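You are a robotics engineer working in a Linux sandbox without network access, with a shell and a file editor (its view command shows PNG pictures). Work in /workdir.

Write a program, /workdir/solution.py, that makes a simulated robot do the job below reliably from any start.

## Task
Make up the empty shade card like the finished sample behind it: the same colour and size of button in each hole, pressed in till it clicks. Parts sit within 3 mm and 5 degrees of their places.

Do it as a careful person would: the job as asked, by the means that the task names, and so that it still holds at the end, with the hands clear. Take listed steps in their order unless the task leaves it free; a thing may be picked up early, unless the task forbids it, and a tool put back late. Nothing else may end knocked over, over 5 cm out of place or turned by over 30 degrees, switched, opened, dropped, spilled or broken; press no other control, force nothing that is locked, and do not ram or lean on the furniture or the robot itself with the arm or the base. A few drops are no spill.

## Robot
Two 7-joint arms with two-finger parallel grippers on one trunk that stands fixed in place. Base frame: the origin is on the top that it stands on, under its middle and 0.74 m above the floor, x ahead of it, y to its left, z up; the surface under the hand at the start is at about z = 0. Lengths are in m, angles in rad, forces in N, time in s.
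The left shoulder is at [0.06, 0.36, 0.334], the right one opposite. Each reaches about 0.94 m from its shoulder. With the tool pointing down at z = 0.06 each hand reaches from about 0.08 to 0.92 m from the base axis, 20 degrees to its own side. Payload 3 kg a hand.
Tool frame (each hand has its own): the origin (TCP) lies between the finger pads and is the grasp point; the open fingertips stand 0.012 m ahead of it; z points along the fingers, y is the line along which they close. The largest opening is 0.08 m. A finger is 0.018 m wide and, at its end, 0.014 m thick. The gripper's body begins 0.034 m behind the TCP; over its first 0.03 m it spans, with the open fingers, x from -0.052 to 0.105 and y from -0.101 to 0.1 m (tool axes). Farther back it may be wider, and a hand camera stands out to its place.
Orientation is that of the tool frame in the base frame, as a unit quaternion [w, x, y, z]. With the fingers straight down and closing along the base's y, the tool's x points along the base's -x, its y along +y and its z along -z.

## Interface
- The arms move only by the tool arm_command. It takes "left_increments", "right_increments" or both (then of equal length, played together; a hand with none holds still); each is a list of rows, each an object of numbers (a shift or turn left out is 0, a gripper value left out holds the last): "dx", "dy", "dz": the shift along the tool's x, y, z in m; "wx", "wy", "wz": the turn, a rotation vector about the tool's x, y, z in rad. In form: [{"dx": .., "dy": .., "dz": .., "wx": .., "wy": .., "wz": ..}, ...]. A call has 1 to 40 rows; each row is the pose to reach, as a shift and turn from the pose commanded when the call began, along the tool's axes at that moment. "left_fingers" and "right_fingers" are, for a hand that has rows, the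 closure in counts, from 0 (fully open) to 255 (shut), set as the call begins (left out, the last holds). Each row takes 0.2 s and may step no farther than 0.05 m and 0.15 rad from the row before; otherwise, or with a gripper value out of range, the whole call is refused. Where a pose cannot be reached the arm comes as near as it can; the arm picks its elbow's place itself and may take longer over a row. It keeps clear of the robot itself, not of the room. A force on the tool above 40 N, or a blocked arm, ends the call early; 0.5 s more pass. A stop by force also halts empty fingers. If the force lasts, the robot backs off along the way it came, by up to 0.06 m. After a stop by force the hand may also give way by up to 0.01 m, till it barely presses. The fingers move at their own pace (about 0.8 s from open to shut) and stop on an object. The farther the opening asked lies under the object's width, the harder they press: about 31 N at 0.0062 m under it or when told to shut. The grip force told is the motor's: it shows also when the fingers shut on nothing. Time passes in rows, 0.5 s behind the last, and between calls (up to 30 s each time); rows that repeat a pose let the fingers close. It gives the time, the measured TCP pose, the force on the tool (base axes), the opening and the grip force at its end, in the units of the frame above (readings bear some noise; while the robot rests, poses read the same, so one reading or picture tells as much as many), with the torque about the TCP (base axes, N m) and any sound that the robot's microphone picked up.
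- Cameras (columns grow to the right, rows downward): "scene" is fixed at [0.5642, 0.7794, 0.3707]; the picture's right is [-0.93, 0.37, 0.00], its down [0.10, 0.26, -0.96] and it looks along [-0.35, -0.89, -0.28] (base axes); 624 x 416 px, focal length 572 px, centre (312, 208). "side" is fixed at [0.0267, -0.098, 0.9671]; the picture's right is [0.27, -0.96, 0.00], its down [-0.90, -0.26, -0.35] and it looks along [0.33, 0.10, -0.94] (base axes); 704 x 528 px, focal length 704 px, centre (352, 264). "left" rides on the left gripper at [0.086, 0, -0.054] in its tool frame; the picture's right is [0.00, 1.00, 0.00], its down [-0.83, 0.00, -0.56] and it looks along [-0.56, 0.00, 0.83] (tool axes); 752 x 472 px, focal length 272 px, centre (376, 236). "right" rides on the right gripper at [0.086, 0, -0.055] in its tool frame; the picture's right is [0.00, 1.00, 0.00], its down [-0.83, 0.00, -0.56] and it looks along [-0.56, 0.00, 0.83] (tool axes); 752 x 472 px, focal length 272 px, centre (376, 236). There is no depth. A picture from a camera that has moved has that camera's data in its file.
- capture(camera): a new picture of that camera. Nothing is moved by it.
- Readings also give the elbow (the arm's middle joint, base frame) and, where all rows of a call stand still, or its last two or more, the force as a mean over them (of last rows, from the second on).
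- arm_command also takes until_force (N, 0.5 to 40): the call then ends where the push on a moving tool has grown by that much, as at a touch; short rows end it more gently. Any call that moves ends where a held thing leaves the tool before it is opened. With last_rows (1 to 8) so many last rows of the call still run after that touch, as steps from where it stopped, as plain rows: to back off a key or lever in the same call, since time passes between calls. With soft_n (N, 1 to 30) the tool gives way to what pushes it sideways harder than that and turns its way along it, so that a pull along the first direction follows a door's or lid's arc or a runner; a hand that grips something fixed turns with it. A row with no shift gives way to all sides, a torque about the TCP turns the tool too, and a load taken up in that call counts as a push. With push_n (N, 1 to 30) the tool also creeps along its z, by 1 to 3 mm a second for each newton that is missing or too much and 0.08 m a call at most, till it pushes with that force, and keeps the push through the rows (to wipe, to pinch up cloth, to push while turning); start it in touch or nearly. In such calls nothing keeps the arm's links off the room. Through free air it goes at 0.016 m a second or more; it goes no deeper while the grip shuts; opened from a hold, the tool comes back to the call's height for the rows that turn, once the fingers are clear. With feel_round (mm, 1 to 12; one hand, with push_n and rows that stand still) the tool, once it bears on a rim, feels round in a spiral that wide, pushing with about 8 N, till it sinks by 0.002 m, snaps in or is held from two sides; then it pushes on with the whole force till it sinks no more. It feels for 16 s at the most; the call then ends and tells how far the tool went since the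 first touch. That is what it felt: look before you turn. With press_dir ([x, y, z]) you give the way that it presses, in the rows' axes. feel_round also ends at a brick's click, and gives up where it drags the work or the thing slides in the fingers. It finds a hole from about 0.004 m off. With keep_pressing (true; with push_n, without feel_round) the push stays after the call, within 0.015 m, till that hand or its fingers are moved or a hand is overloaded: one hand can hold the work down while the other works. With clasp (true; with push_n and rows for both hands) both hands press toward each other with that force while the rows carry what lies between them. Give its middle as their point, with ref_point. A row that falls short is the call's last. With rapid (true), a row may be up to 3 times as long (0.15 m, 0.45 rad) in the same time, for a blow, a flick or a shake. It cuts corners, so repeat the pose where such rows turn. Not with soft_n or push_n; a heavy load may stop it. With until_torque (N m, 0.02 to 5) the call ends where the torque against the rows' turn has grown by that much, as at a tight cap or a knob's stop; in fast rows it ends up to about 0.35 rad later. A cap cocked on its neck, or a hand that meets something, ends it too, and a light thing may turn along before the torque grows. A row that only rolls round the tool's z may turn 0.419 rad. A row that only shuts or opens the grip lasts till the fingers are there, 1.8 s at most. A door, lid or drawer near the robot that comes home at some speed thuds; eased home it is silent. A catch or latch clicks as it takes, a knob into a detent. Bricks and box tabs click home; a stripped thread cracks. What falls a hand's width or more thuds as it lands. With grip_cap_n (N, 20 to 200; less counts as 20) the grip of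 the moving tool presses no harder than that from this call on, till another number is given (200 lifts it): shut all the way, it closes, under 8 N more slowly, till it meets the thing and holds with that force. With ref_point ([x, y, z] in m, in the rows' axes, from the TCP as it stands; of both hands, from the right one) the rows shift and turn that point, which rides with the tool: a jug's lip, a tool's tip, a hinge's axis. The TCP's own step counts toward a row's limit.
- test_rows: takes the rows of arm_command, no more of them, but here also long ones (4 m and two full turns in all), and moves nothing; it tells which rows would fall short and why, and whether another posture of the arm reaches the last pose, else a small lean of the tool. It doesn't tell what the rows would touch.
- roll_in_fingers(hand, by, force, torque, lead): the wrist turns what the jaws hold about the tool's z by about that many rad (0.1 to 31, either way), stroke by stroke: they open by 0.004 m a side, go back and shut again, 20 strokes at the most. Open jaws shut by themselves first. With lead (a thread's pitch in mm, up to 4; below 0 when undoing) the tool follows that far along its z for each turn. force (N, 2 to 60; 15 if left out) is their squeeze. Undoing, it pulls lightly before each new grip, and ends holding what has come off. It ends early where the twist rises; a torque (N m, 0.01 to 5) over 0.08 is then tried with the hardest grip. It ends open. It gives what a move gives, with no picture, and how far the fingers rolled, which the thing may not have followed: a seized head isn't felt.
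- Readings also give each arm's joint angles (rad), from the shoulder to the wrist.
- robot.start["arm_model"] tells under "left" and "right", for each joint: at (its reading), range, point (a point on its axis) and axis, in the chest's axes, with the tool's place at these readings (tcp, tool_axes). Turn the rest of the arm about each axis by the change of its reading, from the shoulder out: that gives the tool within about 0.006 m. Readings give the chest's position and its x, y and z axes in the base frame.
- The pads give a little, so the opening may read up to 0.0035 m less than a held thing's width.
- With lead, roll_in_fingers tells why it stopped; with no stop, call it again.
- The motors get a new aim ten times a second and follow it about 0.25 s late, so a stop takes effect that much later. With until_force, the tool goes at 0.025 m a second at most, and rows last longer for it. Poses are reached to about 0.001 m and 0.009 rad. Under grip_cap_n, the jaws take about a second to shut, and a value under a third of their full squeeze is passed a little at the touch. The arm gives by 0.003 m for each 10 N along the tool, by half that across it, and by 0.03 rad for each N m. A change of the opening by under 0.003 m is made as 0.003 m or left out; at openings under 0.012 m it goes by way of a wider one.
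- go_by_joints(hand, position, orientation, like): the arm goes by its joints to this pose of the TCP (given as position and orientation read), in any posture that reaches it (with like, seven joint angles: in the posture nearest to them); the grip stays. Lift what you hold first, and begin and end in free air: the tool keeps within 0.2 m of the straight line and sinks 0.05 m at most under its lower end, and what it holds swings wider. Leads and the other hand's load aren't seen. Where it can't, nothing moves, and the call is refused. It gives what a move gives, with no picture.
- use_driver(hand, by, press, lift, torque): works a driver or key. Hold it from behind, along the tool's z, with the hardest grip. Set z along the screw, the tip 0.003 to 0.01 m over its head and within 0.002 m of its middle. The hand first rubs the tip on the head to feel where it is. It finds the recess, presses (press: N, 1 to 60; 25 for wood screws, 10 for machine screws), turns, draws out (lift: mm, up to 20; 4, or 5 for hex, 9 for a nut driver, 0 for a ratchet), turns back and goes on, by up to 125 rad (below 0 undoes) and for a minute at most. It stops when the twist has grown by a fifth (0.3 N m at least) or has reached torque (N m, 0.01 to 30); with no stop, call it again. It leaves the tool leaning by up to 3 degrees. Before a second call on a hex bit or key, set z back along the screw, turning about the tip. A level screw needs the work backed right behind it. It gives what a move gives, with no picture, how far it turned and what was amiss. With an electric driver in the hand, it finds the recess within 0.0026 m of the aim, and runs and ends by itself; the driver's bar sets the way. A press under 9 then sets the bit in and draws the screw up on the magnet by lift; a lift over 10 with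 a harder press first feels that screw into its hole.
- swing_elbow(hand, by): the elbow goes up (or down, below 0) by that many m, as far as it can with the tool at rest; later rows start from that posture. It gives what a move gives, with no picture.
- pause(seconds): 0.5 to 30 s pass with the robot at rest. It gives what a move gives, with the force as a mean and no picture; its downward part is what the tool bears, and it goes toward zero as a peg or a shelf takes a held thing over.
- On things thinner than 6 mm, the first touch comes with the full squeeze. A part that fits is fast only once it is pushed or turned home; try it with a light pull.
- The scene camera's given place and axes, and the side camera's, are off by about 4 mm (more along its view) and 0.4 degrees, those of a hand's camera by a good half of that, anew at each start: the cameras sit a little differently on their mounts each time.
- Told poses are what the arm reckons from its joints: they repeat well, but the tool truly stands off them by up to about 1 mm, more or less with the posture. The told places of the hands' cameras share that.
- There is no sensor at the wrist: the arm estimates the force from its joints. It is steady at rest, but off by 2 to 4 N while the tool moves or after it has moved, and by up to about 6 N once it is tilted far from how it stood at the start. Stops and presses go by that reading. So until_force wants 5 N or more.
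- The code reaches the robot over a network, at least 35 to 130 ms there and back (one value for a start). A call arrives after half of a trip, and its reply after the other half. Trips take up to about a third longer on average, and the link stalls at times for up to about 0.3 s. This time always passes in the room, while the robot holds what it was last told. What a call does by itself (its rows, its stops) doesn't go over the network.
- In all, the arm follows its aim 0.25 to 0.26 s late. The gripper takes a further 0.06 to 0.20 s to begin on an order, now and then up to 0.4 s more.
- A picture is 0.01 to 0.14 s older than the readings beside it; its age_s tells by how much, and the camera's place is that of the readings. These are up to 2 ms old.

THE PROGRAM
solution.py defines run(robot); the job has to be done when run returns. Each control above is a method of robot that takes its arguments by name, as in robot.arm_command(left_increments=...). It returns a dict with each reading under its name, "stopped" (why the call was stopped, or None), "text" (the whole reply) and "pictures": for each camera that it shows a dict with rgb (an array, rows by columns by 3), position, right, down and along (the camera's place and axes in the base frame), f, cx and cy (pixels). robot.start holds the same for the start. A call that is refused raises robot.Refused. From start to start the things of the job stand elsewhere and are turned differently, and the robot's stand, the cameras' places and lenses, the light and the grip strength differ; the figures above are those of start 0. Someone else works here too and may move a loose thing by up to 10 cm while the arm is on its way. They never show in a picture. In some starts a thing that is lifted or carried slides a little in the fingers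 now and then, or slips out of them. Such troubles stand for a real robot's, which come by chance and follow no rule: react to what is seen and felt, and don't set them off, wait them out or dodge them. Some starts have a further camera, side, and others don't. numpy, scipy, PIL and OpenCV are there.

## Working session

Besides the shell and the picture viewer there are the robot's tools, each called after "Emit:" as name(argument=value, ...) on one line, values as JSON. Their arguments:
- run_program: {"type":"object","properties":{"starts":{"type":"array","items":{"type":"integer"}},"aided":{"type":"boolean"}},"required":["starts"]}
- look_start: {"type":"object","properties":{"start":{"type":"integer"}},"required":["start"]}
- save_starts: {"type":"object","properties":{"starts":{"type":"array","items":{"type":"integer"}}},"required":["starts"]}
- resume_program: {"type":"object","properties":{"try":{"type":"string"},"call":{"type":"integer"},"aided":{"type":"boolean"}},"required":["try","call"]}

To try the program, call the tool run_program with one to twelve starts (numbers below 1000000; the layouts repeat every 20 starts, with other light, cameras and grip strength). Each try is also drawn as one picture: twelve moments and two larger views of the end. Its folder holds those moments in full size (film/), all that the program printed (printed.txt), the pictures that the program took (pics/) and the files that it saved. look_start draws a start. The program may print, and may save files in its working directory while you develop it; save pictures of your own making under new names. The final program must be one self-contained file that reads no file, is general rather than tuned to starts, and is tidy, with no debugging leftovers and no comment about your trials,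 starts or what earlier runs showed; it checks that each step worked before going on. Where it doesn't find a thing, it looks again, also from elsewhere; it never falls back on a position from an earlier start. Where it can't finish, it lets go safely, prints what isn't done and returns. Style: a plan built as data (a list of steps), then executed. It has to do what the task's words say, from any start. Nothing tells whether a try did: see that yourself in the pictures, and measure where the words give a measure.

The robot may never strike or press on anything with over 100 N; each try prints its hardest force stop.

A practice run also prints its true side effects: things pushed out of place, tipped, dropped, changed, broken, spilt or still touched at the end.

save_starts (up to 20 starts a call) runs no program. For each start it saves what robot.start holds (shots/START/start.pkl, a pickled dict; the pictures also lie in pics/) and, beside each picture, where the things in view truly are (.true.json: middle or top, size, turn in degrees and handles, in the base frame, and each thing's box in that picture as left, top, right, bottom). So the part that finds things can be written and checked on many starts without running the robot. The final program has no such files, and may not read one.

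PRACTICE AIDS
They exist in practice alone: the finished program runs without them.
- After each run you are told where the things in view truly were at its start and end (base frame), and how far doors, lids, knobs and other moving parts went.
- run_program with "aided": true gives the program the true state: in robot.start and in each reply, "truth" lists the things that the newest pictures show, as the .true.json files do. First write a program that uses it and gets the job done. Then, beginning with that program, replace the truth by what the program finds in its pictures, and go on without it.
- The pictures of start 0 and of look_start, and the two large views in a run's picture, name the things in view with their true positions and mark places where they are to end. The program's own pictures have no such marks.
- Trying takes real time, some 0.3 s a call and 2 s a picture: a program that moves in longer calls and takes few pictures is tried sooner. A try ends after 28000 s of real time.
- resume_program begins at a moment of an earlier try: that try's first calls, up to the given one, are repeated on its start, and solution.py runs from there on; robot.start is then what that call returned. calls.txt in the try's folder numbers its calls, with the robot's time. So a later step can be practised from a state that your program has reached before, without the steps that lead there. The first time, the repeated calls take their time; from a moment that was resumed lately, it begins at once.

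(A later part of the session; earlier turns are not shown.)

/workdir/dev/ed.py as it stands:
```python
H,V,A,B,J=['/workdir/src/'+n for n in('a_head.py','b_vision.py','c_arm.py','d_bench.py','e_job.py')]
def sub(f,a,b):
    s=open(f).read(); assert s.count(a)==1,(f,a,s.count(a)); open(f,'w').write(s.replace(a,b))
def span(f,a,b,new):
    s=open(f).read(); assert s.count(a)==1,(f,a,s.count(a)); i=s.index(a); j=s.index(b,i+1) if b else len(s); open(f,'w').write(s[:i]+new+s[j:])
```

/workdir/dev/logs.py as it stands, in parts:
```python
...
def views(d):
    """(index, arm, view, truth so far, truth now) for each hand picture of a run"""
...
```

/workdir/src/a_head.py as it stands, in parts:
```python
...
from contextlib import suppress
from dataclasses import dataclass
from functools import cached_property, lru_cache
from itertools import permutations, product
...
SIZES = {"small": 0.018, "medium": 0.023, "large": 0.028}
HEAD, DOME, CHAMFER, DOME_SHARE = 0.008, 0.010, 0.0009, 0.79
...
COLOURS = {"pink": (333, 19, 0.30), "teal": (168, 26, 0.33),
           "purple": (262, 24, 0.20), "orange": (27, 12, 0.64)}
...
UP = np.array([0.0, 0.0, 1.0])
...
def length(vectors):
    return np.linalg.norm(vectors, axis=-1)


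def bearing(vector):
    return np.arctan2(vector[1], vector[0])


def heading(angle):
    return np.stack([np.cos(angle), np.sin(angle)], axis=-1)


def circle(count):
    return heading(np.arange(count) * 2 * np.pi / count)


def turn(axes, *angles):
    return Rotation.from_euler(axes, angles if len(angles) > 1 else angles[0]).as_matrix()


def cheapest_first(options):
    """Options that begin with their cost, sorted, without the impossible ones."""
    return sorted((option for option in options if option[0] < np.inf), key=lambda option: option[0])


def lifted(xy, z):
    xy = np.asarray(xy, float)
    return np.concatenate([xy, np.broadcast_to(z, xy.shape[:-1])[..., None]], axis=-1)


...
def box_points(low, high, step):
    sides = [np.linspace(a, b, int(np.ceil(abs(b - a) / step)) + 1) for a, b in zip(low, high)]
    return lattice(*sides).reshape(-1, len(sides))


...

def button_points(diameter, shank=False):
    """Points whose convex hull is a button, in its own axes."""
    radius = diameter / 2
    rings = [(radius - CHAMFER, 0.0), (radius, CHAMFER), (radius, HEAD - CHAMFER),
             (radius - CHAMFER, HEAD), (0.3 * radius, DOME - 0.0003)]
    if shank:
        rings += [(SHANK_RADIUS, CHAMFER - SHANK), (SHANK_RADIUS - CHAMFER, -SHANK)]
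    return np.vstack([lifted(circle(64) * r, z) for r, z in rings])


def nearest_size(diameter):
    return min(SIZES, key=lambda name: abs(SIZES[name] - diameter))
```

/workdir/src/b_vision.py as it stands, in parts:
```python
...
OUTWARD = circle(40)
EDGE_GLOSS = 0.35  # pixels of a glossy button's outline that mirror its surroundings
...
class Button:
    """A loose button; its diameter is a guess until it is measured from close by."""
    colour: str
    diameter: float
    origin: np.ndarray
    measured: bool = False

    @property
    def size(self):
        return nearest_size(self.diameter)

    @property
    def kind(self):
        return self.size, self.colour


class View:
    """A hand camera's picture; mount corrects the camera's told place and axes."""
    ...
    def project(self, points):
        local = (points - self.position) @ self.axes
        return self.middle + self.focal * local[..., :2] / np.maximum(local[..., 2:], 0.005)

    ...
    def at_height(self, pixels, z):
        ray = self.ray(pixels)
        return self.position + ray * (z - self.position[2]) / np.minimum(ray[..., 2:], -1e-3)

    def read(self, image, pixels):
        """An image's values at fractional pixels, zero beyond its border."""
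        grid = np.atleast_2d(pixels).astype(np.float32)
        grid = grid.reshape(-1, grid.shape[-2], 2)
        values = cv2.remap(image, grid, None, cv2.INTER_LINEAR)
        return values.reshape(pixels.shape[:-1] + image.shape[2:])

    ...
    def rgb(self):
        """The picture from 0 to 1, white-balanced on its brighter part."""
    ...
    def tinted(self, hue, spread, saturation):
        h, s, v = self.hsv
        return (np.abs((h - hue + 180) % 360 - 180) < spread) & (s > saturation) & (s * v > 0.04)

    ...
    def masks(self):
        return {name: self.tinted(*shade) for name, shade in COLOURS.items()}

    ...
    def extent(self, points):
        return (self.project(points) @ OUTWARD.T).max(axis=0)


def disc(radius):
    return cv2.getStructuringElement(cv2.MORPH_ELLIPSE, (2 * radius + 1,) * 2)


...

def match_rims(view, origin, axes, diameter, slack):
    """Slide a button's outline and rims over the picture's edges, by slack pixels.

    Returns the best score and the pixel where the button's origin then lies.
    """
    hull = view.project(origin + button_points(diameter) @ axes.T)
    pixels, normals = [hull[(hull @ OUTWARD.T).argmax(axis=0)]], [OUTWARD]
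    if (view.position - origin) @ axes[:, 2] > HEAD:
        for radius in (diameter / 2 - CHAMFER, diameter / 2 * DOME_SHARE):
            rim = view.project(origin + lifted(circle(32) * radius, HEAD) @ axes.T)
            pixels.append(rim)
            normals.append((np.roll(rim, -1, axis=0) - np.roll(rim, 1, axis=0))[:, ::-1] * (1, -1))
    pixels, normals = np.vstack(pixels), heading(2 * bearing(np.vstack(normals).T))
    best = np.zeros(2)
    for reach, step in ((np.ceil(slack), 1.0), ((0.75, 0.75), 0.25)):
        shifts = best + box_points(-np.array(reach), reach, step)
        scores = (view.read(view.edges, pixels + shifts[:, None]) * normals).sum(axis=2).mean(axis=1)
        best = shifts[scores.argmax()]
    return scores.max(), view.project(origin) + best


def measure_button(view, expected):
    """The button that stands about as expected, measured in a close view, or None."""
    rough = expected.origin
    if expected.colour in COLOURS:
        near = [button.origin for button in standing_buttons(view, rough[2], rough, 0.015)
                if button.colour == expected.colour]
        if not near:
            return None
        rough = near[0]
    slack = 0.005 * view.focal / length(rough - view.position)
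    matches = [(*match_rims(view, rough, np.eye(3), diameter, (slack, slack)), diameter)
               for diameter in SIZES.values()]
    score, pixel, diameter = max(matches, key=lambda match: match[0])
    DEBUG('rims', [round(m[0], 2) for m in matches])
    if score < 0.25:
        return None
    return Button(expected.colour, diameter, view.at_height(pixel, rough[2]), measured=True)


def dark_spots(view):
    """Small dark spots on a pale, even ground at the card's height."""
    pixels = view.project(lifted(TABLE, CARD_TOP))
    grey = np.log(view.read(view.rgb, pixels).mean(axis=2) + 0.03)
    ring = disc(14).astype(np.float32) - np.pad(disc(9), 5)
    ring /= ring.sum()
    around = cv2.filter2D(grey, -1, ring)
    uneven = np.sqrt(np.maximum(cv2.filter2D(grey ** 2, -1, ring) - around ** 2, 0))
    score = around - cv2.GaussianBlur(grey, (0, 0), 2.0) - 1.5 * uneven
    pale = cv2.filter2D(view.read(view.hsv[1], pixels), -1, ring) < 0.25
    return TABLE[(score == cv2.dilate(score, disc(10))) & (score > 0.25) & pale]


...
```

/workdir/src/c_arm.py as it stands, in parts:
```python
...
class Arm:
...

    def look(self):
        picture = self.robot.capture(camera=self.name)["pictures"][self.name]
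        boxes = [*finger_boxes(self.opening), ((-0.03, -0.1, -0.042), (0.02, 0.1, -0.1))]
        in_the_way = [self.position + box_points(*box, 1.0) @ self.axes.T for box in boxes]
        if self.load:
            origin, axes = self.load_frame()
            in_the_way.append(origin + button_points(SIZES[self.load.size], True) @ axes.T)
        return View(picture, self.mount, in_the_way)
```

```bash
cd /workdir && python3 - <<'E'
exec(open('dev/ed.py').read())
sub(H,"from dataclasses import dataclass\n","from dataclasses import dataclass, field\n")
sub(H,"def button_points(diameter, shank=False):","def button_points(diameter, shank=False):")
sub(V,'''    measured: bool = False

''','''    measured: bool = False
    axis: np.ndarray = field(default_factory=UP.copy)

    @property
    def middle(self):
        return self.origin + self.axis * HEAD / 2

    @property
    def tilt(self):
        return np.arctan2(length(self.axis[:2]), self.axis[2])

''')
sub(V,"{name: self.tinted(*shade) for name, shade in COLOURS.items()}","{name: self.tinted(*shade) & (self.hidden == 0) for name, shade in COLOURS.items()}")
span(V,"def match_rims","def measure_button",'''def rim_marks(view, origin, axes, radius):
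    """Pixels and normals of a circle on a button's face."""
    rim = view.project(origin + lifted(circle(32) * radius, HEAD) @ axes.T)
    return rim, (np.roll(rim, -1, axis=0) - np.roll(rim, 1, axis=0))[:, ::-1] * (1, -1)


def match_marks(view, marks, slack):
    """Slide marks over the picture's edges by slack pixels; the best score and shift."""
    pixels, normals = (np.vstack(part) for part in zip(*marks))
    normals = heading(2 * bearing(normals.T))
    best = np.zeros(2)
    for reach, step in ((np.ceil(slack), 1.0), ((0.75, 0.75), 0.25)):
        shifts = best + box_points(-np.array(reach), reach, step)
        scores = (view.read(view.edges, pixels + shifts[:, None]) * normals).sum(axis=2).mean(axis=1)
        best = shifts[scores.argmax()]
    return scores.max(), best


def match_rims(view, origin, axes, diameter, slack):
    """How well a button's outline and rims match, and at which pixel its origin then lies."""
    hull = view.project(origin + button_points(diameter) @ axes.T)
    marks = [(hull[(hull @ OUTWARD.T).argmax(axis=0)], OUTWARD),
             rim_marks(view, origin, axes, diameter / 2 - CHAMFER),
             rim_marks(view, origin, axes, diameter / 2 * DOME_SHARE)]
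    score, shift = match_marks(view, marks, slack)
    return score, view.project(origin) + shift


''')
sub(V,"def dark_spots(view):",'''def low_patches(first, second, colour):
    """The points just above the table where two views both show a colour."""
    heights = np.arange(0.004, 0.034, 0.002)[:, None]
    for a, b in product(first.blobs, second.blobs):
        if a.colour == b.colour == colour:
            points = first.at_height(a.centre, heights)
            gaps = length(points - second.at_height(b.centre, heights))
            if gaps.min() < 0.005:
                yield points[gaps.argmin()]


def fit_stray(views, colour, spot):
    """The button that lies any way up at a spot, from several close views, or None."""
    sightings = []
    for view in views:
        near = [(-blob.area, view, blob) for blob in view.blobs if blob.colour == colour
                and length(view.at_height(blob.centre, spot[2]) - spot) < 0.02]
        sightings += [option[1:] for option in cheapest_first(near)[:1]]
    if len(sightings) < 2:
        return None

    def frame(x):
        axes = Rotation.from_rotvec(np.r_[x[3:5] * 100, 0]).as_matrix() @ guess
        return x[:3] - axes[:, 2] * HEAD / 2, axes

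    def misfit(x):
        origin, axes = frame(x)
        points = origin + button_points(x[5], shank=True) @ axes.T
        return np.concatenate([view.extent(points) - EDGE_GLOSS - blob.extent for view, blob in sightings])

    options = []
    for angles in [(0, 0), (0, np.pi), *product(np.arange(4) * np.pi / 2, (0.6, 1.6))]:
        guess = turn("ZY", *angles)
        fit = least_squares(misfit, np.r_[spot, 0, 0, SIZES["medium"]],
                            loss="soft_l1", f_scale=0.5, x_scale=0.001, max_nfev=25)
        origin, axes = frame(fit.x)
        # The outline is much the same either way up; the groove round the dome tells.
        grooves = [match_marks(view, [rim_marks(view, origin, axes, fit.x[5] / 2 * DOME_SHARE)], (1, 1))[0]
                   for view, _ in sightings
                   if (view.position - origin) @ axes[:, 2] > 0.5 * length(view.position - origin)]
        error = np.abs(fit.fun).mean()
        if error < 2.5 and 0.014 < fit.x[5] < 0.032:
            button = Button(colour, fit.x[5], origin, axis=axes[:, 2])
            options.append((error + sum(0.2 - groove for groove in grooves), button))
            DEBUG('   option', round(options[-1][0], 2), round(error, 2), np.round(grooves, 2), round(np.degrees(button.tilt)), round(bearing(button.axis), 2), round(button.diameter * 1e3, 1))
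    return cheapest_first(options)[0][1] if options else None


def dark_spots(view):''')
sub(A,"    def look(self):","    def look(self, leave_out=()):")
sub(A,"View(picture, self.mount, in_the_way)","View(picture, self.mount, [*in_the_way, *leave_out])")
E
cat > dev/d2.py <<'E'
exec(open('dev/logs.py').read())
OPT=[]
def DEBUG(*a): OPT.append(a[1:])
for d in sorted(glob.glob('runs/011*')):
    D=[eval(x.split('DROP')[1]) for x in open(d+'/debug.txt') if 'DROP' in x]
    if not D: continue
    VS={i:(v,now) for i,a,v,T,now in views(d)}
    for x in D:
        vs=[VS[i][0] for i in range(x['first'],x['last']) if i in VS]; t=x['truth']; OPT.clear(); t0=time.time()
        b=fit_stray(vs,x['name'].split()[1],np.array(t['centre'])+(.002,-.002,.005))
        if b is None: print(x['name'],None); continue
        O=sorted(OPT,key=lambda o:o[0]); alt=[o for o in O if abs(o[3]-O[0][3])>15][:1]
        print(d[-2:],x['name'][:-7],t['tilt'],np.round((b.origin+b.axis*.0015-t['centre'])*1e3,1),*O[0],'|',*(alt[0][:4] if alt else ''),'%.1fs'%(time.time()-t0))
E
python3 dev/d2.py
```

```text
84 large pink 30 [ 0.2 -0.8 -0.9] -0.76 0.3 [0.59 0.51 0.56] 29 2.52 28.0 | 0.3 0.3 [] 152 0.9s
84 medium teal 36 [ 0.3 -0.3 -1.4] -0.02 0.86 [0.44 0.5  0.54] 30 1.09 22.5 | 0.86 0.86 [] 151 0.9s
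84 medium pink 0 [ 0.2 -0.3 -0.4] -0.36 0.32 [0.45 0.43 0.4 ] 9 2.24 23.1 | 0.03 0.35 [0.33 0.27 0.33] 40 0.9s
84 small orange 0 [ 0.1 -0.4 -2.4] 1.03 1.33 [0.37 0.33] 11 -0.08 19.5 | 1.22 1.42 [0.3 0.3] 64 0.6s
84 small purple 0 [-0.1 -0.7 -0.8] -0.49 0.38 [0.43 0.49 0.55] 2 -1.85 18.2 | 0.04 0.55 [0.28 0.38 0.45] 39 0.7s
84 small teal 0 [ 0.5 -0.5 -1. ] -0.39 0.44 [0.43 0.48 0.51] 4 1.28 17.9 | 0.07 0.48 [0.35 0.33 0.33] 45 0.7s
84 small pink 0 [-0.3 -1.1 -1. ] -0.07 0.3 [0.37 0.4 ] 7 1.91 18.5 | 0.3 0.3 [] 173 0.6s
84 large teal 30 [ 1.  -0.4 -0.5] 0.25 0.7 [0.41 0.44] 29 0.66 28.1 | 0.84 0.84 [] 152 0.6s
84 medium orange 41 [ 0.7  0.6 -2.1] 0.64 0.89 [0.45] 37 1.24 22.2 | 1.27 1.27 [] 149 0.7s
92 large pink 32 [ 0.4  0.  -0. ] -0.54 0.25 [0.37 0.54 0.49] 33 2.01 27.6 | 0.25 0.25 [] 147 0.8s
92 medium teal 0 [ 0.7 -0.  -0.6] -0.59 0.31 [0.43 0.51 0.56] 7 1.84 22.5 | -0.24 0.42 [0.33 0.4  0.53] 30 0.7s
92 small orange 0 [ 0.1 -0.5 -2.4] -0.11 0.7 [0.47 0.46 0.48] 3 0.19 17.8 | 0.2 0.65 [0.28 0.35 0.43] 24 0.8s
92 small purple 0 [0.1 0.1 0.5] 0.03 0.6 [0.32 0.38 0.47] 5 2.23 17.8 | 0.39 0.72 [0.3  0.3  0.33] 41 0.8s
small teal button None
92 small pink 0 [ 0.9  0.4 -0.5] -0.43 0.29 [0.42 0.45 0.45] 6 2.45 18.1 | 0.15 0.43 [0.23 0.33 0.33] 46 0.9s
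92 large teal 180 [1.5 1.  1.7] 1.2 1.2 [] 166 -1.61 26.5 | 1.35 1.2 [0.16 0.11 0.18] 14 0.8s
92 medium orange 36 [ 0.2 -0.4 -1. ] -0.12 0.62 [0.52 0.32 0.5 ] 34 -0.95 22.1 | 0.69 0.69 [] 150 0.8s
medium pink button None
93 medium purple 0 [ 0.3 -0.1 -0.6] -0.39 0.24 [0.41 0.41 0.4 ] 5 2.22 22.9 | -0.03 0.3 [0.36 0.27 0.3 ] 39 0.9s
small orange button None
93 small purple 44 [ 0.2 -0.  -0.9] -0.51 0.34 [0.5  0.45 0.5 ] 41 1.4 18.3 | 0.32 0.65 [0.23 0.39 0.32] 8 0.8s
93 small teal 180 [-0.5  0.9 -2.2] 0.43 0.7 [0.21 0.32 0.34] 20 -0.68 16.7 | 0.5 0.74 [0.27 0.33 0.24] 36 0.8s
93 small pink 0 [-0.2  0.4 -0.6] -0.32 0.3 [0.38 0.43 0.41] 5 1.58 18.3 | 0.03 0.35 [0.42 0.26 0.25] 44 0.7s
93 large purple 30 [-1.4  0.5 -0.4] -0.55 0.41 [0.53 0.47 0.56] 27 -2.14 27.6 | 0.41 0.41 [] 153 0.8s
93 large teal 90 [-0.8 -0.8  0.1] 0.83 0.83 [] 94 1.95 27.3 | 1.52 1.52 [0.2] 75 0.9s
93 medium orange 0 [-1.3  1.  -1.1] -0.07 0.57 [0.43 0.35 0.46] 18 -0.48 22.7 | 0.58 0.58 [] 165 0.9s
```

```bash
cd /workdir && python3 - <<'E'
exec(open('dev/ed.py').read())
span(V,"def rim_marks","def measure_button",'''def match_rims(view, origin, axes, diameter, slack):
    """Slide a button's outline and rims over the picture's edges, by slack pixels.

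    Returns the best score and the pixel where the button's origin then lies.
    """
    hull = view.project(origin + button_points(diameter) @ axes.T)
    pixels, normals = [hull[(hull @ OUTWARD.T).argmax(axis=0)]], [OUTWARD]
    for radius in (diameter / 2 - CHAMFER, diameter / 2 * DOME_SHARE):
        rim = view.project(origin + lifted(circle(32) * radius, HEAD) @ axes.T)
        pixels.append(rim)
        normals.append((np.roll(rim, -1, axis=0) - np.roll(rim, 1, axis=0))[:, ::-1] * (1, -1))
    pixels, normals = np.vstack(pixels), heading(2 * bearing(np.vstack(normals).T))
    best = np.zeros(2)
    for reach, step in ((np.ceil(slack), 1.0), ((0.75, 0.75), 0.25)):
        shifts = best + box_points(-np.array(reach), reach, step)
        scores = (view.read(view.edges, pixels + shifts[:, None]) * normals).sum(axis=2).mean(axis=1)
        best = shifts[scores.argmax()]
    return scores.max(), view.project(origin) + best


def groove_share(view, origin, axes, diameter):
    """How much of the dark groove round a button's dome shows where it should."""
    level = cv2.GaussianBlur(np.log(view.rgb.max(axis=2) + 0.02), (0, 0), 0.5)
    lines = np.minimum(cv2.morphologyEx(level, cv2.MORPH_BLACKHAT, disc(2)) / 0.15, 1)
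    groove = view.project(origin + lifted(circle(32) * diameter / 2 * DOME_SHARE, HEAD) @ axes.T)
    return view.read(lines, groove + box_points((-2, -2), (2, 2), 0.5)[:, None]).mean(axis=1).max()


''')
sub(V,'''        grooves = [match_marks(view, [rim_marks(view, origin, axes, fit.x[5] / 2 * DOME_SHARE)], (1, 1))[0]
                   for view, _ in sightings
''','''        grooves = [groove_share(view, origin, axes, SIZES[nearest_size(fit.x[5])]) for view, _ in sightings
''')
sub(V,"sum(0.2 - groove","sum(0.35 - groove")
E
python3 dev/d2.py
```

```text
84 large pink 30 [ 0.2 -0.8 -0.8] -0.78 0.3 [0.61 0.83 0.69] 29 2.53 28.0 | 0.3 0.3 [] 152 1.1s
84 medium teal 36 [ 0.3 -0.3 -1.4] 0.12 0.86 [0.57 0.65 0.56] 30 1.09 22.5 | 0.86 0.86 [] 151 1.1s
84 medium pink 0 [ 0.2 -0.3 -0.4] -0.4 0.32 [0.51 0.61 0.65] 9 2.23 23.1 | 0.23 0.35 [0.37 0.4  0.41] 40 1.1s
84 small orange 0 [ 0.1 -0.4 -2.4] 0.89 1.33 [0.56 0.58] 11 -0.08 19.5 | 1.35 1.35 [] 172 0.8s
84 small purple 0 [-0.1 -0.7 -0.8] -1.08 0.38 [0.78 0.8  0.93] 2 -1.85 18.2 | -0.12 0.55 [0.51 0.52 0.69] 39 1.1s
84 small teal 0 [ 0.5 -0.5 -1. ] -1.15 0.44 [0.79 0.91 0.94] 4 1.28 17.9 | -0.09 0.59 [0.47 0.58 0.67] 33 1.2s
84 small pink 0 [-0.3 -1.1 -1. ] -0.26 0.3 [0.55 0.71] 7 1.91 18.5 | 0.3 0.3 [] 173 0.9s
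84 large teal 30 [ 1.  -0.4 -0.5] -0.02 0.7 [0.67 0.75] 29 0.66 28.1 | 0.84 0.84 [] 152 1.0s
84 medium orange 41 [ 0.7  0.6 -2.1] 0.59 0.89 [0.65] 37 1.24 22.2 | 1.27 1.27 [] 149 0.9s
92 large pink 32 [ 0.4  0.  -0. ] -0.7 0.25 [0.6  0.84 0.57] 33 2.01 27.6 | 0.25 0.25 [] 147 1.1s
92 medium teal 0 [ 0.7 -0.  -0.6] -0.59 0.31 [0.64 0.66 0.64] 7 1.84 22.5 | -0.34 0.42 [0.53 0.61 0.69] 30 1.1s
92 small orange 0 [ 0.1 -0.5 -2.4] -0.58 0.7 [0.7  0.8  0.82] 3 0.19 17.8 | 0.18 0.69 [0.51 0.47 0.58] 24 1.1s
92 small purple 0 [0.1 0.1 0.5] -0.14 0.6 [0.61 0.6  0.58] 5 2.22 17.8 | 0.34 0.72 [0.55 0.47 0.41] 41 1.1s
small teal button None
92 small pink 0 [ 0.9  0.4 -0.5] -0.77 0.29 [0.75 0.74 0.62] 6 2.45 18.1 | 0.29 0.29 [] 174 1.2s
92 large teal 180 [1.5 1.  1.7] 1.2 1.2 [] 166 -1.61 26.5 | 1.86 1.2 [0.15 0.17 0.07] 14 1.1s
92 medium orange 36 [ 0.2 -0.4 -1. ] -0.42 0.62 [0.91 0.51 0.66] 34 -0.95 22.1 | 0.69 0.69 [] 150 1.1s
medium pink button None
93 medium purple 0 [ 0.3 -0.1 -0.6] -0.59 0.24 [0.56 0.63 0.7 ] 5 2.22 22.9 | 0.16 0.3 [0.45 0.38 0.36] 39 1.1s
small orange button None
93 small purple 44 [ 0.2 -0.  -0.9] -0.44 0.34 [0.53 0.61 0.7 ] 41 1.41 18.3 | 0.57 0.65 [0.33 0.41 0.4 ] 8 1.1s
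93 small teal 180 [-1.   0.8  1.4] 0.72 0.72 [] 146 -0.28 16.7 | 0.77 0.7 [0.25 0.46 0.27] 16 1.1s
93 small pink 0 [-0.2  0.5 -0.6] -0.6 0.3 [0.56 0.73 0.66] 3 1.76 18.3 | 0.28 0.39 [0.37 0.45 0.35] 40 1.1s
93 large purple 30 [-1.4  0.5 -0.4] -0.73 0.41 [0.87 0.62 0.69] 27 -2.14 27.6 | 0.41 0.41 [] 153 1.1s
93 large teal 90 [-0.8 -0.8  0.1] 0.83 0.83 [] 94 1.95 27.3 | 1.61 1.52 [0.26] 75 0.8s
93 medium orange 0 [-1.3  1.  -1.1] -0.02 0.57 [0.46 0.47 0.7 ] 18 -0.48 22.7 | 0.58 0.58 [] 165 1.1s
```

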